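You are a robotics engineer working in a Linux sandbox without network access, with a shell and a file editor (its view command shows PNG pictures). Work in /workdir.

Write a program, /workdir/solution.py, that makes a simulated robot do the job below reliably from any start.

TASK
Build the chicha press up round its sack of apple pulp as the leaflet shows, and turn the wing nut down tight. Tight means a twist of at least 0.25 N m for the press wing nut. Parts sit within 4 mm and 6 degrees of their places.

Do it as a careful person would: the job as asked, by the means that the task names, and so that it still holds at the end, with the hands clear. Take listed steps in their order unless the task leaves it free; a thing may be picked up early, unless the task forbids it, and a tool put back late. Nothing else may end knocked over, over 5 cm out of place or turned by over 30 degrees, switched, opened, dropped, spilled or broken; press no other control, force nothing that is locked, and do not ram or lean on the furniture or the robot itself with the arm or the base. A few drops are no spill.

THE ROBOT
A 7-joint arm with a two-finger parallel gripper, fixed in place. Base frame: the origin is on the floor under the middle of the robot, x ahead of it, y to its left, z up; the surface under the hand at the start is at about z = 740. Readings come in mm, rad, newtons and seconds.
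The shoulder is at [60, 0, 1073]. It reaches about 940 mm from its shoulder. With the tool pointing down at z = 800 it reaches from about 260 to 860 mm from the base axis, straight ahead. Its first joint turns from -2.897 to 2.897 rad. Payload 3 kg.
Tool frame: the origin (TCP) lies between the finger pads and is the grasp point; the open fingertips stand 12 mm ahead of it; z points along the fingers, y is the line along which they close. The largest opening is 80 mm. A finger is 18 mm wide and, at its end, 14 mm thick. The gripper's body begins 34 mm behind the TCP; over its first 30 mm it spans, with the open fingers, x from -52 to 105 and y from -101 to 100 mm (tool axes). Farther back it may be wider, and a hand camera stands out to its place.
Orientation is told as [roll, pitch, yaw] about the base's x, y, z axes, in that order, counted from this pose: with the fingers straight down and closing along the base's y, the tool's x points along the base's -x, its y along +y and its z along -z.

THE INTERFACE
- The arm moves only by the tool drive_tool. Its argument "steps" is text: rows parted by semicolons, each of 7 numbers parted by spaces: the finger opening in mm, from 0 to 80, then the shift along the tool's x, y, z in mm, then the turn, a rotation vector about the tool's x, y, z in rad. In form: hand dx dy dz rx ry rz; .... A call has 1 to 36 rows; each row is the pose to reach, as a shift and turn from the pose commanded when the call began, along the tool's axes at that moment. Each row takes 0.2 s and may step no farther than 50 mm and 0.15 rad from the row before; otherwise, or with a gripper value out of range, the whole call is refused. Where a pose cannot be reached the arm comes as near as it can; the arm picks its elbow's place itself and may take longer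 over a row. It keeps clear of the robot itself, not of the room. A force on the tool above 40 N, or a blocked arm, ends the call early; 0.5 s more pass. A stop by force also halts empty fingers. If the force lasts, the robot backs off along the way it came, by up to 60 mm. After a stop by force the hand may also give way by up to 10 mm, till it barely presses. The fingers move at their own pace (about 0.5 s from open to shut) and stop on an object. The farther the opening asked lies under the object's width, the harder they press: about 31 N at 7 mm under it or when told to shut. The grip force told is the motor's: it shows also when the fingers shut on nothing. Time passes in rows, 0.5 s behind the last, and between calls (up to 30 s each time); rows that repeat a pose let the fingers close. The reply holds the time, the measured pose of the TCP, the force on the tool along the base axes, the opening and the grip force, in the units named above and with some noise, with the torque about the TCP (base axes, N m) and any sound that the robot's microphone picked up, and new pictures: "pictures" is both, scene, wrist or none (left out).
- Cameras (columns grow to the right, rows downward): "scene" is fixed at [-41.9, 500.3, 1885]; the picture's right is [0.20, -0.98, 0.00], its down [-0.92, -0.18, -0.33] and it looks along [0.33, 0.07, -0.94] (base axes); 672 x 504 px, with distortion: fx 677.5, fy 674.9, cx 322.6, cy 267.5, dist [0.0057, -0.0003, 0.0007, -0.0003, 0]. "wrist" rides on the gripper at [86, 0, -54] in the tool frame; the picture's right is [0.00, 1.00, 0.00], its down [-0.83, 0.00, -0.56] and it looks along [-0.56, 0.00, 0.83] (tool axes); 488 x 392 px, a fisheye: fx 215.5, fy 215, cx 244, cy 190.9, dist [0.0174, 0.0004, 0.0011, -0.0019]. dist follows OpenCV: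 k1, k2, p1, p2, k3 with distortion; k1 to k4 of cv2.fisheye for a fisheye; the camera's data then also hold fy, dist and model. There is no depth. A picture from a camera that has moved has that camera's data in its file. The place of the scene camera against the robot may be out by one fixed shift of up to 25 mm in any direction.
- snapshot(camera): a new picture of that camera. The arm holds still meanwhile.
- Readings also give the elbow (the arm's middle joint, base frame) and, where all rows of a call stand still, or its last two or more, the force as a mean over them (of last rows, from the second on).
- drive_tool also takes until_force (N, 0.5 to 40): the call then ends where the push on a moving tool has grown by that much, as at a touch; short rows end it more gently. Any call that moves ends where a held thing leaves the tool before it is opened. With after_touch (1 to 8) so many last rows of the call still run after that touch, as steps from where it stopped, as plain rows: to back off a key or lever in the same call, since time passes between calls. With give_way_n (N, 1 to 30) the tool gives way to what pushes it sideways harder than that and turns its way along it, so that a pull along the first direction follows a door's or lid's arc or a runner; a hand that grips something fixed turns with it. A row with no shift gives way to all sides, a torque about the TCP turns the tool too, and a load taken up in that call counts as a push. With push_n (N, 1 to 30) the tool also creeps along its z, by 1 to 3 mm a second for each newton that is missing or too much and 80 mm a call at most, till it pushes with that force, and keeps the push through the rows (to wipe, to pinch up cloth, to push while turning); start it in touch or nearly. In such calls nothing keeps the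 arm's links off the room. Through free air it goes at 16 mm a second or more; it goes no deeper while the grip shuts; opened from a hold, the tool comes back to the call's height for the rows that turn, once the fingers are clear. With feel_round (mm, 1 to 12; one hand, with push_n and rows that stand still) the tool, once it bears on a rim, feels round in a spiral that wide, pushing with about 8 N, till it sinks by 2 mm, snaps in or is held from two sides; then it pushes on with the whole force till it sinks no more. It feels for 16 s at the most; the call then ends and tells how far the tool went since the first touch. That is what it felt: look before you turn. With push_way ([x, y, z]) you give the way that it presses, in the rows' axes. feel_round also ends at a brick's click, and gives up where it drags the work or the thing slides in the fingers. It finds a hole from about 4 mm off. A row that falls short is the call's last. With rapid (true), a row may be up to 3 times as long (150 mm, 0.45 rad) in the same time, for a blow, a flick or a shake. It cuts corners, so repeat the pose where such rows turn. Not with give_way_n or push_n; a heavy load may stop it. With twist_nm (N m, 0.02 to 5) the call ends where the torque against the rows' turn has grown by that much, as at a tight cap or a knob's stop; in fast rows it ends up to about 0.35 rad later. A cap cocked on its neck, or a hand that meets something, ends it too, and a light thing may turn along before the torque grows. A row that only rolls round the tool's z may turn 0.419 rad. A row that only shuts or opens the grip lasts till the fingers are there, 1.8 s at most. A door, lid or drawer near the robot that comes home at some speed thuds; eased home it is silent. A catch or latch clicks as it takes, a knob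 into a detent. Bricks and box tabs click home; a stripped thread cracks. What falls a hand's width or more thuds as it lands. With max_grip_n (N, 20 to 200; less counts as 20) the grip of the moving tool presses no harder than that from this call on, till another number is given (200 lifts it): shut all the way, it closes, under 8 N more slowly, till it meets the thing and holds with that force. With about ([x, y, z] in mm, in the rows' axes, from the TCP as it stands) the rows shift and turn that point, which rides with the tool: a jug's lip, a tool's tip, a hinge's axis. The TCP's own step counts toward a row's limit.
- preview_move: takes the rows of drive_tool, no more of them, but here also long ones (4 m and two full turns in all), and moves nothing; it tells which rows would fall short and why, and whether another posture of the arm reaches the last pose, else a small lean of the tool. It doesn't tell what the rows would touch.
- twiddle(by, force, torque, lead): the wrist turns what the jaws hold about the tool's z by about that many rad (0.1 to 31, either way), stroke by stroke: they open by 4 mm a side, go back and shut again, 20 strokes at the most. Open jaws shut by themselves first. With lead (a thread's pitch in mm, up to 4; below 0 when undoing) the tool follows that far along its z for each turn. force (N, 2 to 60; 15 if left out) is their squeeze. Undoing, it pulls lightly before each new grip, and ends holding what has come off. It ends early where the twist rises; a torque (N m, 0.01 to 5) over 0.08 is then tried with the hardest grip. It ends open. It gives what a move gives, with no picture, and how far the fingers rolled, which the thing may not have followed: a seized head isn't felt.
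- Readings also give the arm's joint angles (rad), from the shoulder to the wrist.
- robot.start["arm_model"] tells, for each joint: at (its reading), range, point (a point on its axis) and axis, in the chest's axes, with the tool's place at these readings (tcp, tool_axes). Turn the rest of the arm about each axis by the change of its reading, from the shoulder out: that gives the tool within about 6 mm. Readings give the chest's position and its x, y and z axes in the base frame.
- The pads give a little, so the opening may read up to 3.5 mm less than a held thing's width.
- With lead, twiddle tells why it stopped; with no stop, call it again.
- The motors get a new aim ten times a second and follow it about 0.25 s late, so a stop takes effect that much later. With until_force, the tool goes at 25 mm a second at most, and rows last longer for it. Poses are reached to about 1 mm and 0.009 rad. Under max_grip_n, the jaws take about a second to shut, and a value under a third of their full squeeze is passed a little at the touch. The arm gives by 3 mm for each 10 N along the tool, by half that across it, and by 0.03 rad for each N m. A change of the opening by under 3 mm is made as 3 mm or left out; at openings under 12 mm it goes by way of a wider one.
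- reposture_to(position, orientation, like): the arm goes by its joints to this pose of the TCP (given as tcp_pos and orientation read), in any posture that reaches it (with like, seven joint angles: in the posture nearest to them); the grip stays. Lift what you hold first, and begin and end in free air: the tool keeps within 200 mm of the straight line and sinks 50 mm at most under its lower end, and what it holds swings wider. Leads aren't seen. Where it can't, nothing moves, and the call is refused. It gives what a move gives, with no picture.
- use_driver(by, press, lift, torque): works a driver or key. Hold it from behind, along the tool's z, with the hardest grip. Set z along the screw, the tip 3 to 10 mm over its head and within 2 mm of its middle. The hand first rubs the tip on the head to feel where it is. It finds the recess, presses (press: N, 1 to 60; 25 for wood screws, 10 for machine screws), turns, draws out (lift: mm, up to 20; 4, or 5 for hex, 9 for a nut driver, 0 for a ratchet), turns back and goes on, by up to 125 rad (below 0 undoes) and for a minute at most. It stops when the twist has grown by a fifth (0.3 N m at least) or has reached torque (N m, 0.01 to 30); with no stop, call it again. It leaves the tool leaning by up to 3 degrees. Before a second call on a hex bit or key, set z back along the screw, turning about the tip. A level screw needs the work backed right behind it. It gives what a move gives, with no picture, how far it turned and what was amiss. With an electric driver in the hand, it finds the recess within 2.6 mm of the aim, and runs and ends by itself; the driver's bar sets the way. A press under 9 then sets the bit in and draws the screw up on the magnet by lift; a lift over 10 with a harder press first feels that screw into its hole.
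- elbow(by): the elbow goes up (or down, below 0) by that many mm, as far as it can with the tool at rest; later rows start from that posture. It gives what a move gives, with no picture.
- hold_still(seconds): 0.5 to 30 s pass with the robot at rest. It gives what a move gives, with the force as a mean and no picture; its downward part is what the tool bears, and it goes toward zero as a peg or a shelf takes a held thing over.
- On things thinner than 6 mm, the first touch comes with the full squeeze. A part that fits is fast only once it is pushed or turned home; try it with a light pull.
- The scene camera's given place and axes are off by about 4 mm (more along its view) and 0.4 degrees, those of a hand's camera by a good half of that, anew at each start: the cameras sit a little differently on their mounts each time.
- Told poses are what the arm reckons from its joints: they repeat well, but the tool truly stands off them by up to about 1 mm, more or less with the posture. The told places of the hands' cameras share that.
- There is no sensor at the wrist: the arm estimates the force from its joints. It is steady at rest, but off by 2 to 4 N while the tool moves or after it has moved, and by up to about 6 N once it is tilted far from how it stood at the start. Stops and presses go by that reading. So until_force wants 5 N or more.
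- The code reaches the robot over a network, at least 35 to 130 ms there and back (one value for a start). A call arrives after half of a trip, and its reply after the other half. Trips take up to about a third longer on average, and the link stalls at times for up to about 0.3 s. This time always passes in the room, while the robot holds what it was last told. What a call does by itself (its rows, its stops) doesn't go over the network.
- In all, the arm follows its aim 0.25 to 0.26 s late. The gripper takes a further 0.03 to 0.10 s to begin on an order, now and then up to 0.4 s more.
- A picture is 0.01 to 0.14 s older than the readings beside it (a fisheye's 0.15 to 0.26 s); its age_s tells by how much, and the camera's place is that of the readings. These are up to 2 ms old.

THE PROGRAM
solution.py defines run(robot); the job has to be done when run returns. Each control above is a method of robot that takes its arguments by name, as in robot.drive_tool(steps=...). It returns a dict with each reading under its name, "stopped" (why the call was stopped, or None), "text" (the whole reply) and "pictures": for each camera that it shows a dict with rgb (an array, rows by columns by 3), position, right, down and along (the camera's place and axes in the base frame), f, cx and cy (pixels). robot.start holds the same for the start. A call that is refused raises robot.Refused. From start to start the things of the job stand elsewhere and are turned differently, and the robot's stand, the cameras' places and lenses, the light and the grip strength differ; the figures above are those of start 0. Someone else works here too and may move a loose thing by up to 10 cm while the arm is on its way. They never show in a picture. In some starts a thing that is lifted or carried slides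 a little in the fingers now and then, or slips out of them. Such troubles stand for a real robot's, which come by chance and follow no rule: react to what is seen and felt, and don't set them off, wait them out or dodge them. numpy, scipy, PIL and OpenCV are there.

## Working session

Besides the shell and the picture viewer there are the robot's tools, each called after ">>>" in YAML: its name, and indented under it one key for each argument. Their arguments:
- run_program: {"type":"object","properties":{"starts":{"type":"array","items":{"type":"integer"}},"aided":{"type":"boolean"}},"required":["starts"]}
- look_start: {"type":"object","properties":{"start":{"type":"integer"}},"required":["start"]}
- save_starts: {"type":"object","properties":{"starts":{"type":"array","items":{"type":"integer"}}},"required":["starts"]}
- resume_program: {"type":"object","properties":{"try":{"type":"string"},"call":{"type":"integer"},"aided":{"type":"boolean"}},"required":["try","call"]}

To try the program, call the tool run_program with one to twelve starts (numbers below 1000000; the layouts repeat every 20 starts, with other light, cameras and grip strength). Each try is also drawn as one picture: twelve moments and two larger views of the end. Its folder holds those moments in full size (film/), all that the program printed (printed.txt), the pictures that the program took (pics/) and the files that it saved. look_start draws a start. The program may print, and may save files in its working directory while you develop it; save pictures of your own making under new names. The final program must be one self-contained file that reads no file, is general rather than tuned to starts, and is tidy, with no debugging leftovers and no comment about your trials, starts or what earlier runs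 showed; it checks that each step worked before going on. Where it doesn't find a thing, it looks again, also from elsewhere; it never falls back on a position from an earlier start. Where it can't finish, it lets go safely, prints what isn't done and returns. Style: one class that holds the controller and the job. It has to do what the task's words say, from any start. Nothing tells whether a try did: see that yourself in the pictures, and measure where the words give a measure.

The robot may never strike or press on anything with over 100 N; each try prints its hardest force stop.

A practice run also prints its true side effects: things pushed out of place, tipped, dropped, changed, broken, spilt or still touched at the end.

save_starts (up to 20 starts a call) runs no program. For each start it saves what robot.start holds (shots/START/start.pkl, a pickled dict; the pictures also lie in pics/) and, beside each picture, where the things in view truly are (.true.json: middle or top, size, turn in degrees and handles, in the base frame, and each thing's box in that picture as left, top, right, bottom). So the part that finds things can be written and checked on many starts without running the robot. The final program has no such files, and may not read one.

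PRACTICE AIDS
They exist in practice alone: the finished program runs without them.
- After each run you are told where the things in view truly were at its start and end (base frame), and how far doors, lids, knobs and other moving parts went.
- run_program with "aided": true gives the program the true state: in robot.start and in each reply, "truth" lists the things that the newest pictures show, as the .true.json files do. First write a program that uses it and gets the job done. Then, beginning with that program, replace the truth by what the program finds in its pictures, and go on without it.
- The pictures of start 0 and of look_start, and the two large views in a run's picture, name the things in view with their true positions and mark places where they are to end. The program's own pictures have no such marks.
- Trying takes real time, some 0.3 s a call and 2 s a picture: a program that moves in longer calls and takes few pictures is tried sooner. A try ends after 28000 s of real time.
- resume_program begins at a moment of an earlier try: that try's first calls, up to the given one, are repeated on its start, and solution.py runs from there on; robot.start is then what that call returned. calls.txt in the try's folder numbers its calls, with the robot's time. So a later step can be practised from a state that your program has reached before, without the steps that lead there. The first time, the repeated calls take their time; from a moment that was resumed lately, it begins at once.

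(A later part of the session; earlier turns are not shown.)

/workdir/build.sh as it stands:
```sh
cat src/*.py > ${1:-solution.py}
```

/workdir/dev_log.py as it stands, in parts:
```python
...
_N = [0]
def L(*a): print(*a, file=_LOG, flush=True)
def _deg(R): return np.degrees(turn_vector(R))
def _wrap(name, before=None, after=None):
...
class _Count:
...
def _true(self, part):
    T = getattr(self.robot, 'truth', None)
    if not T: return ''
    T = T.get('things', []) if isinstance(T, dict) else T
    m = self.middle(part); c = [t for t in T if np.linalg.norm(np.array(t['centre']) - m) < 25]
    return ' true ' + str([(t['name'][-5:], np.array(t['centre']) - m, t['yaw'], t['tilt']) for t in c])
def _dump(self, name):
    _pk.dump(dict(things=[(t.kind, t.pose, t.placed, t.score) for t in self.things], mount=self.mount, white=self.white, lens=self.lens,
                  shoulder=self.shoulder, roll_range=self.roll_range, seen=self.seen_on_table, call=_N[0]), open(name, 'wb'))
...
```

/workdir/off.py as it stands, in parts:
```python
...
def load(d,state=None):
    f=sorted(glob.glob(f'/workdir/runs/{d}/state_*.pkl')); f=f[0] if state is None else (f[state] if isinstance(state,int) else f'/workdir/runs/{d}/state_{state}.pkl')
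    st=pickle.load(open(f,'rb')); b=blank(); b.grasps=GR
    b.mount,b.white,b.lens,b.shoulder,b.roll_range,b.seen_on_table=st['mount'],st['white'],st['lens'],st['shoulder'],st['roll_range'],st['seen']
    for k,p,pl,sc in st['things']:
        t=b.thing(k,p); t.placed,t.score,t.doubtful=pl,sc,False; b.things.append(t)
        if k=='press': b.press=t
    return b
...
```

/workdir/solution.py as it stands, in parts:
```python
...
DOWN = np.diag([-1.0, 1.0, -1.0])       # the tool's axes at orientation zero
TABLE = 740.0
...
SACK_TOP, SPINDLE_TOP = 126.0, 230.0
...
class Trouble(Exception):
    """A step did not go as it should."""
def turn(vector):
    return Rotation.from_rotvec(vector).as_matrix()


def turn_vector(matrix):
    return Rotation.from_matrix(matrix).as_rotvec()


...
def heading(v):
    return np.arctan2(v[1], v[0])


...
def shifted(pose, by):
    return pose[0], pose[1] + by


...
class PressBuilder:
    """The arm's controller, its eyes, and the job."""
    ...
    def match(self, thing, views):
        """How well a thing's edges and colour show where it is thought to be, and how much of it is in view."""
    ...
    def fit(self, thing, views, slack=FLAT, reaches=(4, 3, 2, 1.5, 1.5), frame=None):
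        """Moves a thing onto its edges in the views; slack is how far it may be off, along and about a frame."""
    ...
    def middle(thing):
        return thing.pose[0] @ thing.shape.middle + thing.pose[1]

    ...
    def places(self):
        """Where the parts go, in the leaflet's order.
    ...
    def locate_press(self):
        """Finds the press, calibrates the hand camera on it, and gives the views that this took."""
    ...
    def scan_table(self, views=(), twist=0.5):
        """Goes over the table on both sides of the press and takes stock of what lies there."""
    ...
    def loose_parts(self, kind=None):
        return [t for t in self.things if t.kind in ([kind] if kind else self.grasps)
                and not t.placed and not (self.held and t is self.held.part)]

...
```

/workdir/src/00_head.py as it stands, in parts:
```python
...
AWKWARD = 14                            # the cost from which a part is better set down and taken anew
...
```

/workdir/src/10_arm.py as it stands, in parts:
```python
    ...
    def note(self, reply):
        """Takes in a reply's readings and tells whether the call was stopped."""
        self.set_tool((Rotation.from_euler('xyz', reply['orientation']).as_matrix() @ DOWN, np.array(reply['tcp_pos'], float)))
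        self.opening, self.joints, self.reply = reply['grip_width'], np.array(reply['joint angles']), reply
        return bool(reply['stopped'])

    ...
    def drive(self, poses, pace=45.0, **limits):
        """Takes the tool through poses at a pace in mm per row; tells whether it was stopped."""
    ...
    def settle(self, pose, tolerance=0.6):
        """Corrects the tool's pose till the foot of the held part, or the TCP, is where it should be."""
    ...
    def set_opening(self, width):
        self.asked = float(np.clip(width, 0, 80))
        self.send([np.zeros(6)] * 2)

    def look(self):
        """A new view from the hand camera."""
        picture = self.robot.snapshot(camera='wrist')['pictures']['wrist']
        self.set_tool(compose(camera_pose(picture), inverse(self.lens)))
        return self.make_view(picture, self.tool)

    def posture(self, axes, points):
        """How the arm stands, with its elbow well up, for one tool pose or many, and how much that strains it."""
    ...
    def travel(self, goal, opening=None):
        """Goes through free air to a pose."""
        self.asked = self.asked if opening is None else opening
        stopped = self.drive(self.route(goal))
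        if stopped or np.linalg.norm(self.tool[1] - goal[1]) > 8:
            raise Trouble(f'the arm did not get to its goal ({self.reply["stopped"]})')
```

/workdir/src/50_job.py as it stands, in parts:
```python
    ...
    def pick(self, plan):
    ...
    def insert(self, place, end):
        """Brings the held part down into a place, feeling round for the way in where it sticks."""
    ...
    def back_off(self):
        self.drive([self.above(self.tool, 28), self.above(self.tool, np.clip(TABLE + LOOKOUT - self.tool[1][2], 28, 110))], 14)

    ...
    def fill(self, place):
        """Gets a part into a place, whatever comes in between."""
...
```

```bash
cd /workdir && cat src/50_job.py; cat dev_log.py dev_a.py dev_b.py; cat off.py; cat t10.py; cat t16.py
```

```text
    # ------------------------------------------------------------------ handling parts

    def track(self, part, views):
        """Refits a part that is about to be taken."""
        before = part.pose
        self.fit(part, views, FLAT if self.lies_flat(part) else FREE / 2, (5, 3, 2, 1.5))
        if self.rating(part, views[-1:]) < 0.3 or np.linalg.norm(part.pose[1] - before[1]) > 6:
            self.forget(part)
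            raise Trouble(f'the {part.kind} is not where it was')

    def pick(self, plan):
        part, grip, views = plan.part, plan.grasp.pose, []
        part.pose = plan.start.part
        self.travel(self.above(plan.start.tool, 80), plan.start.opening)
        for rise in (28, 0):
            views.append(self.look())
            self.track(part, views)
            goal = self.above(compose(part.pose, grip), rise)
            if self.drive([goal, goal], 5, until_force=7):
                raise Trouble(f'the fingers met something on their way to the {part.kind}')
        self.settle(goal)
        self.set_opening(0)
        if not -5 < self.opening - plan.grasp.width < 2:
            self.set_opening(plan.start.opening)
            raise Trouble(f'the fingers did not close on the {part.kind}')
        self.held = Record(part=part, pose=inverse(grip), width=plan.grasp.width)
        self.carry([self.above(goal, 28), self.above(goal, 80)], 14)
        self.check_hold()

    def carry(self, poses, pace, **limits):
        if self.drive(poses, pace, **limits):
            raise Trouble(f'the {self.held.part.kind} did not get through ({self.reply["stopped"]})')

    def still_holds(self):
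        return self.opening > self.held.width - 6

    def check_hold(self):
        """Finds how the held part sits in the fingers."""
        if not self.still_holds():
            raise Trouble(f'the {self.held.part.kind} slipped out of the fingers')
        part, view = self.held.part, self.look()
        before, tries = part.pose, []
        for reaches in ((4, 3, 2, 1.5), (14, 10, 7, 5, 3, 2, 1.5)):
            part.pose = before
            self.fit(part, [view], IN_HAND, reaches, self.tool)
            tries.append((self.match(part, [view]).edges - 0.03 * len(tries), part.pose))
        part.pose = max(tries, key=lambda entry: entry[0])[1]
        self.held.pose = compose(inverse(self.tool), part.pose)
        return view

    def tool_for(self, place, end, offset, rise, aside=0):
        """The tool's pose that has the held part so far out from its place, and so far above it."""
        return compose(shifted(end.part, offset * place.outward + rise * Z + aside), inverse(self.held.pose))

    def insert(self, place, end):
        """Brings the held part down into a place, feeling round for the way in where it sticks."""
        part = self.held.part
        self.travel(self.tool_for(place, end, *place.way[0]))
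        self.check_hold()
        if len(place.way) > 1:
            self.carry([self.tool_for(place, end, *step) for step in place.way + place.way[-1:]], 5, until_force=8)
            self.check_hold()
        offset, start = place.way[-1]
        for aside in [0, *(turn(k * 2.4 * Z) @ place.outward * (1.2 + 0.25 * k) for k in range(8))]:
            self.settle(self.tool_for(place, end, offset, start, aside))
            self.drive([self.tool_for(place, end, offset, end.drop or -4, aside)] * 2, 2.5, until_force=7)
            rise = part.pose[1][2] - end.part[1][2]
            if rise < place.leeway:
                return
            start = rise + 3
            self.carry([shifted(self.tool, 3 * Z)], 5)
            self.check_hold()
        raise Trouble(f'the {part.kind} sticks {rise:.0f} mm above its place')

    def put(self, place):
        """Puts the held part in a place; tells whether its hold allowed that."""
        end = self.stance_with_held(place)
        if end is None:
            return False
        part = self.held.part
        self.insert(place, end)
        self.held, part.pose = None, end.part
        self.set_opening(end.opening)
        self.drive([self.above(self.tool, 28), self.above(self.tool, 50)], 14)
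        return True

    def set_aside(self, place):
        """Sets the held part down in the open."""
        if not any(self.put(parking) for parking in self.parkings(self.held.part, place)):
            raise Trouble(f'there is no way to set the {self.held.part.kind} down')

    def check_seat(self, part):
        """Makes sure that a part sits where it was put."""
        pose, middle = part.pose, self.middle(part)
        for closer in (False, True):
            views = self.circle(middle, 4, 255) if closer else [self.look()]
            part.pose = pose
            self.fit(part, views, FREE / 2, (5, 3, 2, 1.5))
            seen = self.match(part, views).edges > 0.3
            if (seen and np.linalg.norm(self.middle(part) - middle) < 3.5
                    and np.linalg.norm(turn_vector(part.pose[0] @ pose[0].T)) < 0.08):
                part.pose, part.placed = pose, True
                return
        if not seen:
            self.forget(part)
        raise Trouble(f'the {part.kind} does not sit in its place')

    def shove(self, part):
        """Pushes a part that the fingers can't get round out into the open."""
        stroke = self.plan_shove(part)
        if stroke is None:
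            raise Trouble(f'the {part.kind} can be neither taken nor pushed free')
        start, end = stroke
        self.travel(self.above(start, 80), 0)
        self.track(part, [self.look()])
        if self.drive([self.above(start, 28), start], 5, until_force=7):
            raise Trouble(f'the fingers met something beside the {part.kind}')
        self.drive([end], 5, until_force=10)
        self.forget(part)
        self.drive([shifted(self.tool, 6 * unit(start[1] - end[1]))], 5)
        self.back_off()
        self.inspect(self.middle(part) + 0.8 * (end[1] - start[1]), 150)

    def back_off(self):
        self.drive([self.above(self.tool, 28), self.above(self.tool, np.clip(TABLE + LOOKOUT - self.tool[1][2], 28, 110))], 14)

    def recover(self, place):
        """After a mishap, gets the hand free and empty, and takes stock again."""
        point = np.r_[self.tool[1][:2], TABLE + 30]
        if self.held and not self.still_holds():
            self.forget(self.held.part)
            self.held = None
        self.back_off()
        if self.held:
            self.set_aside(place)
        self.inspect(point, 220)

    # ------------------------------------------------------------------ the job

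    def candidates(self, place):
        """The parts to move next: those in the way on the press, else those of the place's kind."""
        def rank(part):
            return abs(part.pose[0][2, 2]) < 0.95, self.from_press(self.middle(part))
        if self.missing(place.kind):
            self.scan_table(twist=self.random.uniform(-1.5, 1.5))
        parts = sorted(self.loose_parts(place.kind), key=rank)
        strays = [part for part in self.loose_parts() if (self.from_press(self.points_on(part)) < 78).any()]
        return strays or [part for part in parts if not self.lying_on(part)] or [
            other for part in parts for other in self.lying_on(part)]

    def attempt(self, place, limit):
        """Brings a part to a place, or at least to where it is easier to take; tells whether the place is filled."""
        parts = self.candidates(place)
        if not parts:
            raise Trouble(f'no {place.kind} is to be found')
        plans = itertools.chain((self.plan(part, place, limit) for part in parts if part.kind == place.kind),
                                (self.plan(part, parking, 2 * AWKWARD) for part in parts for parking in self.parkings(part, place)))
        plan = next(filter(None, plans), None)
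        if plan is None:
            self.shove(parts[0])
            return False
        self.pick(plan)
        if not self.put(plan.place):
            self.set_aside(place)
            return False
        if plan.place is place:
            self.check_seat(plan.part)
        return plan.part.placed

    def fill(self, place):
        """Gets a part into a place, whatever comes in between."""
        upset = False
        for count in range(12):
            try:
                if upset:
                    self.recover(place)
                upset = False
                self.rest_arm()
                if self.attempt(place, AWKWARD + 3 * count):
                    return
            except Trouble as trouble:
                print(f'Trying again: {trouble}.')
                upset = True
        raise Trouble(f'a {place.kind} could not be put in its place')

    def rest_arm(self):
        """Brings the elbow back up, high above the table, where it has drifted aside."""
        joints = self.posture(*self.tool).joints
        if abs((self.reply['elbow'] - self.shoulder) @ turn(joints[0] * Z) @ Y) < 60:
            return
        self.travel(self.vantage(self.tool[1], np.clip(self.to_polar(self.tool, self.joints[6])[5], -1.5, 3)))
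        with contextlib.suppress(self.robot.Refused):
            self.note(self.robot.reposture_to(position=self.reply['tcp_pos'], orientation=self.reply['orientation'],
                                              like=self.posture(*self.tool).joints.tolist()))


import pickle as _pk, time as _time, traceback as _tb, os as _os
np.set_printoptions(precision=1, suppress=True, linewidth=200)
_LOG = open('log.txt', 'w')
_N = [0]
def L(*a): print(*a, file=_LOG, flush=True)
def _deg(R): return np.degrees(turn_vector(R))
def _wrap(name, before=None, after=None):
    f = getattr(PressBuilder, name)
    def g(self, *a, **k):
        st = before(self, *a, **k) if before else None
        try: r = f(self, *a, **k)
        except Trouble as e:
            L('  !!', name, e, '| call', _N[0]); raise
        if after: after(self, st, r, *a, **k)
        return r
    setattr(PressBuilder, name, g)
class _Count:
    def __init__(s, r): s.r = r; s.start = r.start; s.Refused = r.Refused; s.truth = {}
    def __getattr__(s, n):
        def f(**k):
            _N[0] += 1
            x = getattr(s.r, n)(**k)
            if x.get('truth') is not None: s.truth = x['truth']
            t = x.get('text', '')
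            snd = [l for l in t.split('\n') if 'sound' in l.lower() or 'heard' in l.lower()]
            if x.get('stopped') or snd: L('     call', _N[0], n, str(x.get('stopped'))[:70], snd, 'F', x.get('contact_force'))
            return x
        return f
def _true(self, part):
    T = getattr(self.robot, 'truth', None)
    if not T: return ''
    T = T.get('things', []) if isinstance(T, dict) else T
    m = self.middle(part); c = [t for t in T if np.linalg.norm(np.array(t['centre']) - m) < 25]
    return ' true ' + str([(t['name'][-5:], np.array(t['centre']) - m, t['yaw'], t['tilt']) for t in c])
def _dump(self, name):
    _pk.dump(dict(things=[(t.kind, t.pose, t.placed, t.score) for t in self.things], mount=self.mount, white=self.white, lens=self.lens,
                  shoulder=self.shoulder, roll_range=self.roll_range, seen=self.seen_on_table, call=_N[0]), open(name, 'wb'))
def _stock(self): return ' '.join('%s:%d' % (k, self.missing(k)) for k in STOCK if self.missing(k)) + ' | low ' + str([(t.kind, round(float(t.score), 2), self.middle(t).round()) for t in self.loose_parts() if t.score < .6 or not self.lies_flat(t)])
_wrap('locate_press', None, lambda s, st, r: L('press', s.press.pose[1], round(np.degrees(heading(s.press.pose[0][:, 0])), 1), 'mount', s.mount[:3], 'call', _N[0]))
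_wrap('scan_table', None, lambda s, st, r, *a, **k: L('scanned, missing', _stock(s), 'call', _N[0], 'cpu %.0f' % _time.process_time()))
_wrap('inspect', lambda s, p, *a, **k: L(' inspect', p, 'before: missing', _stock(s)), lambda s, st, r, *a, **k: L('   -> missing', _stock(s), 'call', _N[0]))
def _tilt(p): return round(np.degrees(np.arccos(min(1, -p[0][2, 2]))))
_wrap('pick', lambda s, p: (_dump(s, 'state_%04d.pkl' % _N[0]), L('PICK', p.part.kind, s.middle(p.part), 'park' if p.place.parking else '', 'cost %.1f w%d open %d tilt %d/%d drop %.0f' % (p.cost, p.grasp.width, p.start.opening, _tilt(p.start.tool), _tilt(p.end.tool), p.end.drop), 'call', _N[0], 't', s.reply['time'], 'cpu %.0f' % _time.process_time())),
      lambda s, st, r, p: L('   held at', s.opening, 'joints', s.joints))
_wrap('track', lambda s, p, v: p.pose, lambda s, st, r, p, v: L('   track', p.pose[1] - st[1], _deg(p.pose[0] @ st[0].T), 'rate %.2f' % s.rating(p, v[-1:]), _true(s, p)))
_wrap('check_hold', lambda s: s.held.pose, lambda s, st, r: L('   hold', compose(s.held.pose, inverse(st))[1], _deg(s.held.pose[0] @ st[0].T), 'rate %.2f' % s.rating(s.held.part, [r]), 'call', _N[0], _true(s, s.held.part)))
_wrap('set_opening', lambda s, w: L('   open', w, 'at', s.tool[1], 'F', s.reply['contact_force'], 'call', _N[0]) if w else None)
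_wrap('put', None, lambda s, st, r, p: L('   put done', 'call', _N[0], _true(s, p.part)))

_wrap('settle', lambda s, p, *a: (_N[0], s.tool[1] - p[1]), lambda s, st, r, p, *a: L('   settle', _N[0] - st[0], st[1], s.tool[1] - p[1], _deg(s.tool[0] @ p[0].T)))
def _resume(robot, path):
    d = _pk.load(open(path, 'rb'))
    b = object.__new__(PressBuilder); b.robot = robot; b.shapes, b.grasps = shapes(), grasps(); b.held = None; b.random = np.random.default_rng(0)
    b.mount, b.white, b.lens, b.shoulder, b.roll_range, b.seen_on_table = d['mount'], d['white'], d['lens'], d['shoulder'], d['roll_range'], d['seen']
    b.things = []
    for k, p, pl, sc in d['things']:
        t = b.thing(k, p); t.placed, t.score, t.doubtful = pl, sc, False; b.things.append(t)
        if k == 'press': b.press = t
    _N[0] = d['call']
    b.asked = 80.0; b.note(robot.hold_still(seconds=0.5)); b.asked = min(b.opening, 80.0)
    return b

def run(robot):
    b=PressBuilder(_Count(robot))
    try:
        b.scan_table(b.locate_press())
        for place in b.places():
            b.fill(place)
            b.travel(shifted(b.tool,(TABLE+LOOKOUT-b.tool[1][2])*Z)); b.raise_elbow()
        _dump(b,'state_%04d.pkl'%_N[0])
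    except Exception:
        L(_tb.format_exc())

def run(robot):
    try:
        b=_resume(_Count(robot),'/workdir/runs/015_start17/state_0298.pkl')
        for place in b.places()[10:16]:
            b.fill(place)
            b.travel(shifted(b.tool,(TABLE+LOOKOUT-b.tool[1][2])*Z)); b.raise_elbow()
        _dump(b,'state_%04d.pkl'%_N[0])
    except Exception:
        L(_tb.format_exc())
import subprocess,importlib,sys
subprocess.run(['bash','/workdir/build.sh','/workdir/sol_off.py'],cwd='/workdir')
import sol_off as S
from sol_off import *
import cam,pickle,glob,time
from cam import save
np.set_printoptions(precision=2,suppress=True,linewidth=170)
SH=S.shapes()
def blank():
    b=object.__new__(S.PressBuilder); b.shapes=SH; b.held=None; b.lens=(np.array([[0,1,0],[-.827,0,-.5623],[-.5623,0,.827]]).T,np.array([85.8,0,-53.9])); b.opening=80.; b.mount=np.zeros(6); b.white=np.array([-.04,-.05]); b.things=[]; b.views=[]; b.random=np.random.default_rng(0); return b
def tool_of(c):
    A=cam.axes(c); M=np.array([[0,1,0],[-.827,0,-.5623],[-.5623,0,.827]]); R=A.T@M
    return R,np.array(c['position'])-R@[85.8,0,-53.9]
def views_of(b,d): return [b.make_view(c,tool_of(c)) for c in (cam.loadpic(f) for f in sorted(glob.glob(f'/workdir/runs/{d}/pics/*wrist.png')))]
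def draw(b,v,things,box=None,k=2,blind=False,r=1):
    x,y,w,h=box or (0,0,v.rgb.shape[1],v.rgb.shape[0]); x=max(0,min(x,v.rgb.shape[1]-w)); y=max(0,min(y,v.rgb.shape[0]-h))
    im=v.rgb.copy()
    if blind: im[v.blind>0]//=2
    im=cv2.resize(im[y:y+h,x:x+w],None,fx=k,fy=k,interpolation=cv2.INTER_CUBIC); im=np.clip((im/255.)**.7*280,0,255).astype(np.uint8)
    for t in things:
        for u,w_ in b.visible_edges(v,t)[1]: cv2.circle(im,(int(((u-x+.5)*k-.5)*8),int(((w_-y+.5)*k-.5)*8)),int(8*r),(0,255,255),-1,cv2.LINE_AA,3)
    return im
def zoom(b,v,t,w=130,h=100,k=4):
    u=b.project(v,t.shape.cloud.mean(0)@t.pose[0].T+t.pose[1]).astype(int); return draw(b,v,[t],(u[0]-w//2,u[1]-h//2,w,h),k)
def sheet(ims,n,name='a.png'):
    ims=list(ims)+[ims[0]*0]*(-len(ims)%n); save(name,np.vstack([np.hstack(ims[k:k+n]) for k in range(0,len(ims),n)]))
KIND={'oak stave':'stave','press block':'block','half plate':'plate','iron hoop':'hoop','thrust washer':'washer','press wing nut':'nut'}
def true_things(b,T):
    out=[]
    for t in T:
        k=KIND.get(t['name'])
        if not k or t['tilt']: continue
        R=turn(np.radians(t['yaw'])*Z); c=np.array(t['centre'],float); z=t['foot_top_z'][0]
        c[2]=z+{'stave':57.5,'block':22.5}.get(k,0)
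        if k=='plate': c-=R@Y*28
        out.append(b.thing(k,(R,c)))
    return out
def survey_dir(i):
    return '005_start17' if i==17 else sorted(d.split('/')[-1] for d in glob.glob(f'/workdir/runs/01[01]_start{i}'))[-1]
def survey(i):
    b=blank(); s=cam.start(i); b.shoulder=np.array([60,0,1073.]); b.roll_range=[-3.648,2.077]; b.views=views_of(b,survey_dir(i)); b.balance_white(b.views[1:4],b.views[2].tool[1]); 
    for v in b.views: b.update_view(v)
    return b
GR=S.grasps()
def scene(i):
    """true upright parts + detected rest"""
    b=blank(); b.grasps=GR; b.shoulder=np.array([60,0,1073.]); b.roll_range=[-3.648,2.077]
    _,T=pickle.load(open(f'/workdir/v/s{i}.pkl','rb')); tr=cam.truth(i); b.things=true_things(b,tr)
    for k,p in T:
        x=b.thing(k,p)
        if k in('press','rack','leaflet','nut') or k=='stave' and abs(p[0][2,2])<.95: b.things.append(x)
        if k=='press': b.press=x
    b.seen_on_table=[b.middle(t)[:2] for t in b.things if t.kind!='leaflet']
    return b
def load(d,state=None):
    f=sorted(glob.glob(f'/workdir/runs/{d}/state_*.pkl')); f=f[0] if state is None else (f[state] if isinstance(state,int) else f'/workdir/runs/{d}/state_{state}.pkl')
    st=pickle.load(open(f,'rb')); b=blank(); b.grasps=GR
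    b.mount,b.white,b.lens,b.shoulder,b.roll_range,b.seen_on_table=st['mount'],st['white'],st['lens'],st['shoulder'],st['roll_range'],st['seen']
    for k,p,pl,sc in st['things']:
        t=b.thing(k,p); t.placed,t.score,t.doubtful=pl,sc,False; b.things.append(t)
        if k=='press': b.press=t
    return b
def pics(d): return sorted(glob.glob(f'/workdir/runs/{d}/pics/*wrist.png'))
def view(b,f,opening=80.):
    c=cam.loadpic(f); b.opening=opening; return b.make_view(c,compose(camera_pose(c),inverse(b.lens)))
def top(b,size=260,k=.75,label=''):
    P=b.press.pose; n=int(2*size*k); im=np.full((n,n,3),235,np.uint8)
    col=dict(press=(200,60,60),rack=(200,200,150),stave=(210,140,20),block=(120,50,20),plate=(230,190,60),hoop=(50,50,50),washer=(90,120,200),nut=(255,0,120),leaflet=(180,180,180))
    f=lambda p:(int(n/2+p[1]*k),int(n/2+p[0]*k))
    pts=[(p[2],f(p),col[t.kind]) for t in b.things for p in ((t.shape.cloud@t.pose[0].T+t.pose[1])-P[1])@P[0]]
    for z,q,c in sorted(pts): cv2.circle(im,q,2,tuple(int(x*(1-z/400)) for x in c),-1)
    s=(b.shoulder-P[1])@P[0]; cv2.line(im,f(unit(s*[1,1,0])*200),f(unit(s*[1,1,0])*260),(0,160,0),2); cv2.putText(im,label,(5,20),0,.6,(0,0,0),2); cv2.rectangle(im,(0,0),(n-1,n-1),(0,0,0))
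    return im
from off import *
tl=lambda p: np.degrees(np.arccos(min(1,-p[0][2,2])))
for i in map(int,sys.argv[1:]):
    b=scene(i); t=time.time(); out=[]; b.scan_table=lambda **k:None
    for pl in b.places():
      for n in range(6):
        parts=b.candidates(pl)
        if not parts: out.append(pl.kind+':none'); break
        plans=itertools.chain((b.plan(x,pl,AWKWARD+3*n) for x in parts if x.kind==pl.kind),(b.plan(x,q,2*AWKWARD) for x in parts for q in b.parkings(x,pl)))
        p=next(filter(None,plans),None)
        if p is None:
            x=parts[0]; t1=time.time(); s=b.plan_shove(x)
            if s is None: out.append(x.kind+' STUCK'); x.pose=pl.poses[0]; x.placed=True; break
            d=s[1][1]-s[0][1]; out.append('%s SHOVE(%s tilt %d %.0fs)'%(x.kind,(d@b.press.pose[0])[:2].round(),tl(s[0][0:1]),time.time()-t1)); x.pose=shifted(x.pose,d-8*unit(d)); continue
        x=p.part; x.pose=p.end.part
        if p.place is pl:
            x.placed=True; out.append('%s%.0f(t%d)'%(pl.kind[0],p.cost,tl(p.end.tool)) if p.cost>7 or n else '.'); break
        out.append('%s PARK(%.0f t%d,%d z%.0f)'%(x.kind,p.cost,tl(p.start.tool),tl(p.end.tool),abs(x.pose[0][2,2])))
    print(i,'%.0fs'%(time.time()-t),' '.join(out),flush=True)
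from off import *
m=cam.start(0)['arm_model']; print(m['range'],m['at'],m['point'],m['axis'])
def built(i,kind):
    b=scene(i)
    for pl in b.places():
        if pl.kind==kind: return b,pl
        x=b.loose_parts(pl.kind)[0]; x.pose=pl.poses[0]; x.placed=True
if __name__=='__main__':
  for i in (8,4):
    b,pl=built(i,'washer'); x=b.loose_parts('washer')[0]; out=unit((x.pose[1]-b.press.pose[1])*[1,1,0]); print(i,np.linalg.norm((x.pose[1]-b.shoulder)[:2]))
    for tilt in (0,.3,.5,.6,.8,.95):
      for sp in (0,np.pi):
        axes=turn(tilt*np.cross(Z,out))@turn((heading(out)+sp)*Z)@DOWN; p=axes,x.pose[1]+17*Z; q=b.posture(*p)
        print(tilt,round(sp),q.strain,q.joints,q.reach.round(),np.round(b.room(p,69,b.cloud()),1))
```

View /workdir/start0/pics/000_scene.png

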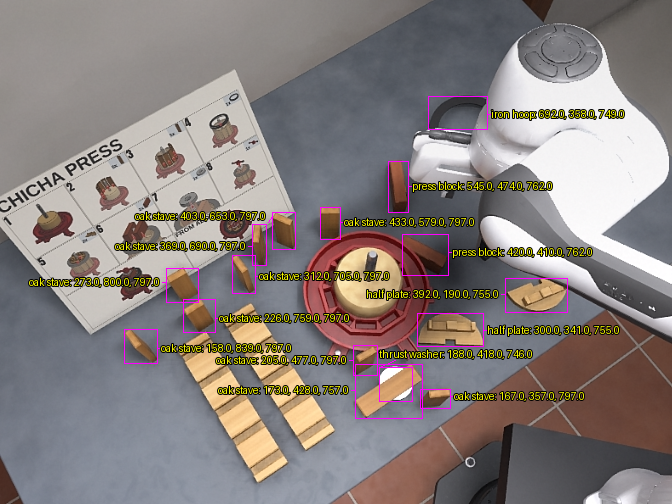

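```bash
cd /workdir && ls runs v | head -150; cat runs/016_start17/log.txt | tail -40; cat shots/17/pics/*scene*.true.json | python3 -c "
import json,sys
d=json.load(sys.stdin)
print(type(d), d.keys() if isinstance(d,dict) else len(d))
for t in (d['things'] if isinstance(d,dict) else d):
    if t['name'] not in ('oak stave',): print(t)
"
```

```text
runs:
002_start17
004_start17
005_start17
006_start13
006_start17
007_start17
008_start17
009_start17
010_start0
010_start1
010_start2
010_start3
010_start4
010_start5
010_start6
010_start7
010_start8
010_start9
011_start10
011_start11
011_start12
011_start13
011_start14
011_start15
011_start16
011_start18
011_start19
011_start4
011_start8
011_start9
012_start1
012_start17
013_start17
014_start17
015_start17
016_start17

v:
a.png
b.png
m0.png
m1.png
m2.png
m3.png
m4.png
mounts.pkl
p1.txt
p2.txt
s0.pkl
s1.pkl
s10.pkl
s11.pkl
s12.pkl
s13.pkl
s14.pkl
s15.pkl
s16.pkl
s17.pkl
s18.pkl
s19.pkl
s2.pkl
s3.pkl
s4.pkl
s5.pkl
s6.pkl
s7.pkl
s8.pkl
s9.pkl
   settle 2 [-2.4  1.3 -0.3] [ 0.3 -0.2 -0.1] [ 0.2 -0.1 -0.1]
     call 321 drive_tool stopped in row 6: the force on the tool changed by as much as was aske [] F [0.0, -1.2, -2.7]
   open 23 at [566.1 286.6 914.1] F [0.0, -1.2, -2.7] call 321
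   put done call 324  true [(' hoop', array([-0.1, -0.3,  0.5]), 3.0, 0)]
PICK plate [431.9  16.3 755.5]  cost 8.8 w18 open 31 tilt 8/8 drop 0 call 325 t 627.3 cpu 21
   track [-0.2  1.3  0. ] [0.  0.  0.1] rate 0.72  true [('plate', array([ 0.4, -1.6, -0.5]), 21.0, 0)]
   track [-0.2  0.1  0. ] [0.  0.  0.1] rate 0.76  true [('plate', array([ 0.7, -1.7, -0.5]), 21.0, 0)]
   settle 0 [-0.1 -0.2 -0. ] [-0.1 -0.2 -0. ] [ 0.2 -0.2  0.1]
   hold [ 0.4  0.1 -0.7] [-0.4  0.8  0.2] rate 0.73 call 334  true [('plate', array([ 0.2, -1.9, -1.2]), 21.0, 0)]
   held at 17.2 joints [-0.2 -0.1  0.2  2.8 -0.4  0.3 -1.5]
   hold [-0.2  0.   0.2] [ 0.   0.5 -0.1] rate 0.77 call 336  true [('plate', array([ 1. ,  0. , -0.7]), 90.0, 1)]
   hold [ 0.2  0.1 -0.3] [0. 0. 0.] rate 0.78 call 338  true [('plate', array([ 0.6, -0.3, -1.1]), 90.0, 1)]
   settle 0 [0.2 0.2 0.6] [0.2 0.2 0.6] [-0.2 -0.2  0.1]
     call 339 drive_tool stopped in row 24: the force on the tool changed by as much as was ask [] F [-0.3, -1.2, -0.1]
   open 23 at [548.2 220.5 902.1] F [-0.3, -1.2, -0.1] call 339
   put done call 342  true [('plate', array([-0.1, -0.2, -0.5]), 90.0, 0)]
PICK plate [ 381.1 -256.3  755.5]  cost 8.3 w18 open 31 tilt 8/8 drop 0 call 343 t 661.8 cpu 23
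   track [-1.1 -0.2  0. ] [-0.   0.  -0.1] rate 0.77  true [('plate', array([ 1. ,  0.4, -0.5]), 118.0, 0)]
  !! track the plate is not where it was | call 350
  !! pick the plate is not where it was | call 350
Traceback (most recent call last):
  File "solution.py", line 1321, in run
    b.fill(place)
    ~~~~~~^^^^^^^
  File "solution.py", line 1249, in fill
    self.pick(plan)
    ~~~~~~~~~^^^^^^
  File "solution.py", line 1265, in g
    try: r = f(self, *a, **k)
             ~^^^^^^^^^^^^^^^
  File "solution.py", line 1174, in pick
    self.track(part, views)
    ~~~~~~~~~~^^^^^^^^^^^^^
  File "solution.py", line 1265, in g
    try: r = f(self, *a, **k)
             ~^^^^^^^^^^^^^^^
  File "solution.py", line 1166, in track
    raise Trouble(f'the {part.kind} is not where it was')
<run_path>.Trouble: the plate is not where it was

<class 'dict'> dict_keys(['time_s', 'things'])
{'name': 'iron hoop', 'centre': [682.0, -218.0, 749.0], 'size': [155.0, 155.0, 19.0], 'yaw': 20.0, 'tilt': 0, 'foot_top_z': [740.0, 759.0], 'box': [377, 189, 437, 226]}
{'name': 'half plate', 'centre': [432.0, 16.0, 755.0], 'size': [111.0, 55.0, 31.0], 'yaw': 21.0, 'tilt': 0, 'foot_top_z': [740.0, 771.0], 'box': [423, 274, 472, 298]}
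{'name': 'press block', 'centre': [704.0, 134.0, 762.0], 'size': [22.0, 84.0, 45.0], 'yaw': 127.0, 'tilt': 0, 'foot_top_z': [740.0, 785.0], 'box': [299, 252, 325, 269]}
{'name': 'half plate', 'centre': [381.0, -256.0, 755.0], 'size': [111.0, 55.0, 31.0], 'yaw': 118.0, 'tilt': 0, 'foot_top_z': [740.0, 771.0], 'box': [507, 224, 531, 255]}
{'name': 'press block', 'centre': [740.0, -40.0, 762.0], 'size': [22.0, 84.0, 45.0], 'yaw': -40.0, 'tilt': 0, 'foot_top_z': [740.0, 785.0], 'box': [332, 214, 367, 237]}
{'name': 'thrust washer', 'centre': [377.0, 177.0, 746.0], 'size': [56.0, 53.0, 12.0], 'yaw': -37.0, 'tilt': 0, 'foot_top_z': [740.0, 752.0], 'box': [417, 325, 445, 347]}
```

```bash
cd /workdir && python3 - <<'E'
import re
p='src/50_job.py'; s=open(p).read()
s=s.replace("""            if self.drive([goal, goal], 5, until_force=7):
                raise Trouble(f'the fingers met something on their way to the {part.kind}')
        self.settle(goal)
""","""            touched = self.drive([goal, goal], 5, until_force=7)
            if touched and (rise or np.linalg.norm(self.tool[1] - goal[1]) > 2.5):
                raise Trouble(f'the fingers met something on their way to the {part.kind}')
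        if not touched:
            self.settle(goal)
""")
s+='''
    def build(self):
        self.scan_table(self.locate_press())
        for place in self.places():
            self.fill(place)
'''
open(p,'w').write(s)
p='src/10_arm.py'; s=open(p).read()
s=s.replace("""        if stopped or np.linalg.norm(self.tool[1] - goal[1]) > 8:""","""        if stopped or np.linalg.norm(self.tool[1] - goal[1]) > 8 or np.linalg.norm(turn_vector(self.tool[0] @ goal[0].T)) > 0.08:""")
open(p,'w').write(s)
p='dev_log.py'; s=open(p).read()
s=s.replace("""_wrap('put', None, lambda s, st, r, p: L('   put done', 'call', _N[0], _true(s, p.part)))""",
"""_wrap('put', lambda s, p: s.held.part, lambda s, st, r, p: L('   put', r, 'call', _N[0], _true(s, st)))
_wrap('check_seat', lambda s, p: _N[0], lambda s, st, r, p: L('   seated, calls', _N[0] - st, _true(s, p)))
_wrap('shove', lambda s, p: (_dump(s, 'state_%04d.pkl' % _N[0]), L('SHOVE', p.kind, s.middle(p), 'call', _N[0])))
_wrap('recover', lambda s, p: L('RECOVER held', bool(s.held), s.opening, 'at', s.tool[1], 'call', _N[0]))
_wrap('set_aside', lambda s, p: L('  set aside', 'call', _N[0]))
_wrap('travel', None, lambda s, st, r, g, *a: L('   (posture)', s.joints - s.posture(*s.tool).joints, _N[0]) if abs(s.joints - s.posture(*s.tool).joints).max() > 0.6 else None)
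_wrap('rest_arm', lambda s: _N[0], lambda s, st, r: L('   rested', s.joints, _N[0] - st) if _N[0] > st else None)
_fit0 = PressBuilder.check_seat
def _seat(self, part):
    pose, mid = part.pose, self.middle(part); fit = self.fit
    def spy(t, v, *a, **k):
        fit(t, v, *a, **k); L('   seat fit', self.middle(t) - mid, _deg(t.pose[0] @ pose[0].T), 'edges %.2f' % self.match(t, v).edges)
    self.fit = spy
    try: return _fit0(self, part)
    finally: del self.fit
PressBuilder.check_seat = _seat""")
open(p,'w').write(s)
E
cat > dev_nut.py <<'E'

def _nut(self, place):
    plan = self.plan(self.loose_parts('nut')[0], place, AWKWARD)
    self.pick(plan)
    nut = plan.part
    spindle = self.press.pose[1] + SPINDLE_TOP * Z
    az = heading(spindle - self.shoulder)
    axes = turn((az + 2.5) * Z) @ DOWN @ self.held.pose[0]
    end = Record(part=(turn(heading(axes[:, 0]) * Z), spindle), drop=0)
    self.insert(place, end)
    def show(tag):
        r = self.reply
        L('  nut', tag, 'call', _N[0], 'tool', self.tool[1], 'spin %.2f' % heading(-self.tool[0][:, 0]), 'nut z %.1f' % (nut.pose[1][2] - TABLE), 'F', r['contact_force'], 'T', r['wrist_torque'], 'w', self.opening, r['stopped'])
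    show('touch')
    self.look()
    def spun(angle, sink=0):
        return [(turn(-angle * k / 4 * Z) @ self.tool[0], spindle * (1, 1, 0) + turn(-angle * k / 4 * Z) @ (self.tool[1] - spindle * (1, 1, 0)) - sink * k / 4 * Z) for k in range(1, 5)]
    for k in range(2):
        self.drive(spun(np.pi / 2), push_n=6, twist_nm=0.4); show('turn'); L(self.reply['text'][:400])
    z = self.tool
    st = self.drive([shifted(self.tool, 4 * Z)], 1, until_force=6); show('pull %s' % st)
    self.look()
    if not st:
        return
    self.drive([shifted(z, 1.5 * Z)], 2); show('back')
    for n in range(24):
        grip = self.tool
        self.held = None
        self.set_opening(48); show('open')
        self.drive([shifted(grip, 22 * Z)], 12)
        self.drive(spun(-np.pi))
        self.drive([shifted(self.tool, -22 * Z)] * 2, 6, until_force=7); show('down')
        self.set_opening(0); show('shut')
        z0 = self.tool[1][2]
        st = self.drive(spun(np.pi), push_n=4, twist_nm=0.3); show('turned %.1f' % (self.tool[1][2] - z0))
        if n % 4 == 0 or st: self.look()
        if st:
            L(self.reply['text'][:600]); break
    self.note(self.robot.hold_still(seconds=1)); show('still')
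    self.set_opening(48); self.back_off(); self.look()

def run(robot):
    b = PressBuilder(_Count(robot))
    try:
        b.scan_table(b.locate_press())
        for place in b.places()[:-1]:
            b.fill(place)
        _dump(b, 'state_%04d.pkl' % _N[0])
        _nut(b, b.places()[-1])
    except Exception:
        L(_tb.format_exc())
E
bash build.sh && cat dev_log.py dev_nut.py >> solution.py && python3 -c "import solution" && rm -f log.txt
```

```text
(no output)
```

```bash
cd /workdir && export OMP_NUM_THREADS=1 OPENBLAS_NUM_THREADS=1 && (nohup nice -n 19 python3 t10.py 0 4 8 9 10 12 13 14 15 5 1 2 3 6 7 11 16 18 19 > o1.txt 2>&1 &) ; sleep 5; echo ok
```

```text
ok
```

>>> run_program:
  starts: [17,1,2,3]
  aided: true

```text
start 17: the program ran to its end; ended at 728 s after 352 calls; force stops 0; side effects: press nut is still touched; picture: runs/017_start17/film.png
truly, at the start (base frame, mm): oak stave middle [614.0, 589.0, 797.0], turned 133.0 degrees; oak stave middle [713.0, 433.0, 797.0], turned -136.0 degrees; oak stave middle [453.0, 132.0, 797.0], turned -133.0 degrees; oak stave middle [422.0, 244.0, 797.0], turned -12.0 degrees; oak stave middle [670.0, 595.0, 797.0], turned 113.0 degrees; oak stave middle [719.0, 323.0, 797.0], turned 76.0 degrees; oak stave middle [475.0, 328.0, 797.0], turned -74.0 degrees; oak stave middle [708.0, 532.0, 797.0], turned -31.0 degrees; oak stave middle [371.0, 480.0, 797.0], turned 67.0 degrees; oak stave middle [733.0, 256.0, 797.0], turned -11.0 degrees; iron hoop middle [682.0, -218.0, 749.0], turned 20.0 degrees; half plate middle [432.0, 16.0, 755.0], turned 21.0 degrees; press block middle [704.0, 134.0, 762.0], turned 127.0 degrees; half plate middle [381.0, -256.0, 755.0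], turned 118.0 degrees; press block middle [740.0, -40.0, 762.0], turned -40.0 degrees; thrust washer middle [377.0, 177.0, 746.0], turned -37.0 degrees
truly, at the end (base frame, mm): oak stave middle [561.0, 160.0, 847.0], turned 161.0 degrees; oak stave middle [530.0, 257.0, 848.0], turned -126.0 degrees; oak stave middle [599.0, 280.0, 848.0], turned -18.0 degrees; oak stave middle [599.0, 159.0, 847.0], turned -162.0 degrees; oak stave middle [561.0, 280.0, 848.0], turned -162.0 degrees; oak stave middle [529.0, 183.0, 847.0], turned -54.0 degrees; oak stave middle [516.0, 220.0, 847.0], turned -90.0 degrees; oak stave middle [631.0, 257.0, 848.0], turned 126.0 degrees; iron hoop middle [580.0, 217.0, 899.0], turned 60.0 degrees; half plate middle [552.0, 220.0, 880.0], turned 90.0 degrees; press block middle [579.0, 241.0, 911.0], turned 90.0 degrees; half plate middle [608.0, 220.0, 880.0], turned -90.0 degrees; press block middle [579.0, 199.0, 911.0], turned -90.0 degrees; thrust washer middle [581.0, 219.0, 940.0], turned 46.0 degrees; press wing nut middle [580.0, 220.0, 971.0], turned 167.0 degrees; stave rack middle [550.0, 420.0, 753.0], turned -90.0 degrees

start 1: the program ran to its end; ended at 746 s after 364 calls; force stops 0; side effects: press nut is still touched; picture: runs/017_start1/film.png
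truly, at the start (base frame, mm): oak stave middle [371.0, 574.0, 797.0], turned 6.0 degrees; oak stave middle [395.0, 154.0, 797.0], turned 130.0 degrees; oak stave middle [428.0, 592.0, 797.0], turned 7.0 degrees; oak stave middle [509.0, 371.0, 797.0], turned 28.0 degrees; oak stave middle [434.0, 285.0, 797.0], turned 88.0 degrees; oak stave middle [619.0, 561.0, 797.0], turned -51.0 degrees; oak stave middle [398.0, 328.0, 797.0], turned 69.0 degrees; oak stave middle [341.0, 475.0, 797.0], turned -91.0 degrees; oak stave middle [678.0, 346.0, 797.0], turned 172.0 degrees; oak stave middle [731.0, 570.0, 797.0], turned -57.0 degrees; iron hoop middle [674.0, -149.0, 749.0], turned 128.0 degrees; half plate middle [471.0, 44.0, 755.0], turned 43.0 degrees; press block middle [788.0, 203.0, 762.0], turned 113.0 degrees; half plate middle [435.0, -152.0, 755.0], turned -82.0 degrees; press block middle [356.0, -135.0, 762.0], turned -161.0 degrees; thrust washer middle [622.0, 30.0, 746.0], turned 13.0 degrees
truly, at the end (base frame, mm): oak stave middle [600.0, 159.0, 847.0], turned 18.0 degrees; oak stave middle [561.0, 160.0, 847.0], turned -18.0 degrees; oak stave middle [632.0, 257.0, 847.0], turned -54.0 degrees; oak stave middle [560.0, 280.0, 847.0], turned 18.0 degrees; oak stave middle [529.0, 257.0, 847.0], turned -126.0 degrees; oak stave middle [516.0, 220.0, 847.0], turned 90.0 degrees; oak stave middle [600.0, 280.0, 847.0], turned 162.0 degrees; oak stave middle [529.0, 182.0, 847.0], turned -54.0 degrees; iron hoop middle [580.0, 220.0, 898.0], turned 166.0 degrees; half plate middle [552.0, 220.0, 880.0], turned 90.0 degrees; press block middle [579.0, 241.0, 911.0], turned -90.0 degrees; half plate middle [609.0, 220.0, 880.0], turned -90.0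 degrees; press block middle [578.0, 199.0, 911.0], turned 90.0 degrees; thrust washer middle [580.0, 220.0, 940.0], turned -36.0 degrees; press wing nut middle [580.0, 220.0, 971.0], turned 166.0 degrees; stave rack middle [550.0, 420.0, 753.0], turned -90.0 degrees

start 2: the program ran to its end; ended at 1092 s after 518 calls; force stops 0; side effects: press stave0 is still touched; picture: runs/017_start2/film.png
truly, at the start (base frame, mm): oak stave middle [407.0, 426.0, 797.0], turned -151.0 degrees; oak stave middle [404.0, 532.0, 797.0], turned 60.0 degrees; oak stave middle [564.0, 597.0, 797.0], turned 146.0 degrees; oak stave middle [645.0, 352.0, 797.0], turned 169.0 degrees; oak stave middle [699.0, 339.0, 797.0], turned 126.0 degrees; oak stave middle [586.0, 354.0, 797.0], turned 155.0 degrees; oak stave middle [412.0, 343.0, 797.0], turned -57.0 degrees; oak stave middle [770.0, 496.0, 797.0], turned 149.0 degrees; oak stave middle [498.0, 354.0, 797.0], turned -26.0 degrees; oak stave middle [698.0, 570.0, 797.0], turned 93.0 degrees; iron hoop middle [863.0, -137.0, 749.0], turned 116.0 degrees; half plate middle [553.0, -108.0, 755.0], turned 99.0 degrees; press block middle [474.0, 116.0, 762.0], turned 129.0 degrees; half plate middle [506.0, -246.0, 755.0], turned 150.0 degrees; press block middle [801.0, 231.0, 762.0], turned 137.0 degrees; thrust washer middle [759.0, 50.0, 746.0], turned 83.0 degrees
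truly, at the end (base frame, mm): oak stave middle [698.0, 220.0, 962.0], turned -90.0 degrees; oak stave middle [404.0, 532.0, 797.0], turned 60.0 degrees; oak stave middle [564.0, 597.0, 797.0], turned 146.0 degrees; oak stave middle [610.0, 281.0, 847.0], turned 18.0 degrees; oak stave middle [650.0, 281.0, 847.0], turned -18.0 degrees; oak stave middle [681.0, 258.0, 847.0], turned 126.0 degrees; oak stave middle [556.0, 8.0, 745.0], turned -103.0 degrees; oak stave middle [770.0, 496.0, 797.0], turned 149.0 degrees; oak stave middle [693.0, 220.0, 847.0], turned 90.0 degrees; oak stave middle [698.0, 570.0, 797.0], turned 93.0 degrees; iron hoop middle [863.0, -137.0, 749.0], turned 116.0 degrees; half plate middle [553.0, -108.0, 755.0], turned 99.0 degrees; press block middle [474.0, 116.0, 762.0], turned 129.0 degrees; half plate middle [506.0, -246.0, 755.0], turned 150.0 degrees; press block middle [801.0, 231.0, 762.0], turned 137.0 degrees; thrust washer middle [759.0, 50.0, 746.0], turned 83.0 degrees
Trying again: the stave does not sit in its place.
Trying again: the stave did not get through (stopped in row 5: the force on the tool changed by as much as was asked; the commanded pose now lies on the row's line, as far along as the tool got).
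Trying again: the stave did not get through (stopped in row 5: the force on the tool changed by as much as was asked; the commanded pose now lies on the row's line, as far along as the tool got).
Trying again: the stave did not get through (stopped in row 5: the force on the tool changed by as much as was asked; the commanded pose now lies on the row's line, as far along as the tool got).
Trying again: the stave did not get through (stopped in row 5: the force on the tool changed by as much as was asked; the commanded pose now lies on the row's line, as far along as the tool got).
Trying again: the stave did not get through (stopped in row 5: the force on the tool changed by as much as was asked; the commanded pose now lies on the row's line, as far along as the tool got).
Trying again: the stave did not get through (stopped in row 5: the force on the tool changed by as much as was asked; the commanded pose now lies on the row's line, as far along as the tool got).
Trying again: the stave did not get through (stopped in row 5: the force on the tool changed by as much as was asked; the commanded pose now lies on the row's line, as far along as the tool got).
Trying again: the stave did not get through (stopped in row 5: the force on the tool changed by as much as was asked; the commanded pose now lies on the row's line, as far along as the tool got).
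Trying again: the stave did not get through (stopped in row 5: the force on the tool changed by as much as was asked; the commanded pose now lies on the row's line, as far along as the tool got).
Trying again: the stave sticks 5 mm above its place.
Trying again: the stave did not get through (stopped in row 5: the force on the tool changed by as much as was asked; the commanded pose now lies on the row's line, as far along as the tool got).

start 3: the program ran to its end; ended at 767 s after 351 calls; force stops 0; side effects: none; picture: runs/017_start3/film.png
truly, at the start (base frame, mm): oak stave middle [271.0, 569.0, 797.0], turned 157.0 degrees; oak stave middle [424.0, 367.0, 797.0], turned -166.0 degrees; oak stave middle [642.0, 562.0, 797.0], turned -4.0 degrees; oak stave middle [256.0, 492.0, 797.0], turned 133.0 degrees; oak stave middle [637.0, 398.0, 797.0], turned 19.0 degrees; oak stave middle [254.0, 357.0, 797.0], turned 106.0 degrees; oak stave middle [240.0, 294.0, 797.0], turned -81.0 degrees; oak stave middle [265.0, 534.0, 797.0], turned 3.0 degrees; oak stave middle [334.0, 369.0, 797.0], turned -162.0 degrees; oak stave middle [406.0, 567.0, 797.0], turned 173.0 degrees; iron hoop middle [475.0, -158.0, 749.0], turned -79.0 degrees; half plate middle [464.0, 70.0, 755.0], turned -26.0 degrees; press block middle [693.0, -26.0, 762.0], turned 163.0 degrees; half plate middle [294.0, -238.0, 755.0], turned 84.0 degrees; press block middle [604.0, 97.0, 762.0], turned 138.0 degrees; thrust washer middle [321.0, 289.0, 746.0], turned 4.0 degrees
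truly, at the end (base frame, mm): oak stave middle [500.0, 159.0, 847.0], turned 18.0 degrees; oak stave middle [460.0, 280.0, 847.0], turned -162.0 degrees; oak stave middle [429.0, 183.0, 847.0], turned -54.0 degrees; oak stave middle [531.0, 257.0, 847.0], turned 127.0 degrees; oak stave middle [531.0, 183.0, 847.0], turned -126.0 degrees; oak stave middle [543.0, 220.0, 847.0], turned -90.0 degrees; oak stave middle [460.0, 159.0, 847.0], turned -18.0 degrees; oak stave middle [500.0, 280.0, 847.0], turned 162.0 degrees; oak stave middle [417.0, 220.0, 847.0], turned 90.0 degrees; iron hoop middle [479.0, 219.0, 898.0], turned 15.0 degrees; half plate middle [452.0, 221.0, 880.0], turned 90.0 degrees; press block middle [479.0, 199.0, 911.0], turned -90.0 degrees; half plate middle [508.0, 221.0, 880.0], turned -90.0 degrees; press block middle [478.0, 242.0, 911.0], turned 91.0 degrees; thrust washer middle [480.0, 219.0, 940.0], turned 134.0 degrees; press wing nut middle [314.0, 9.0, 754.0], turned -121.0 degrees
```

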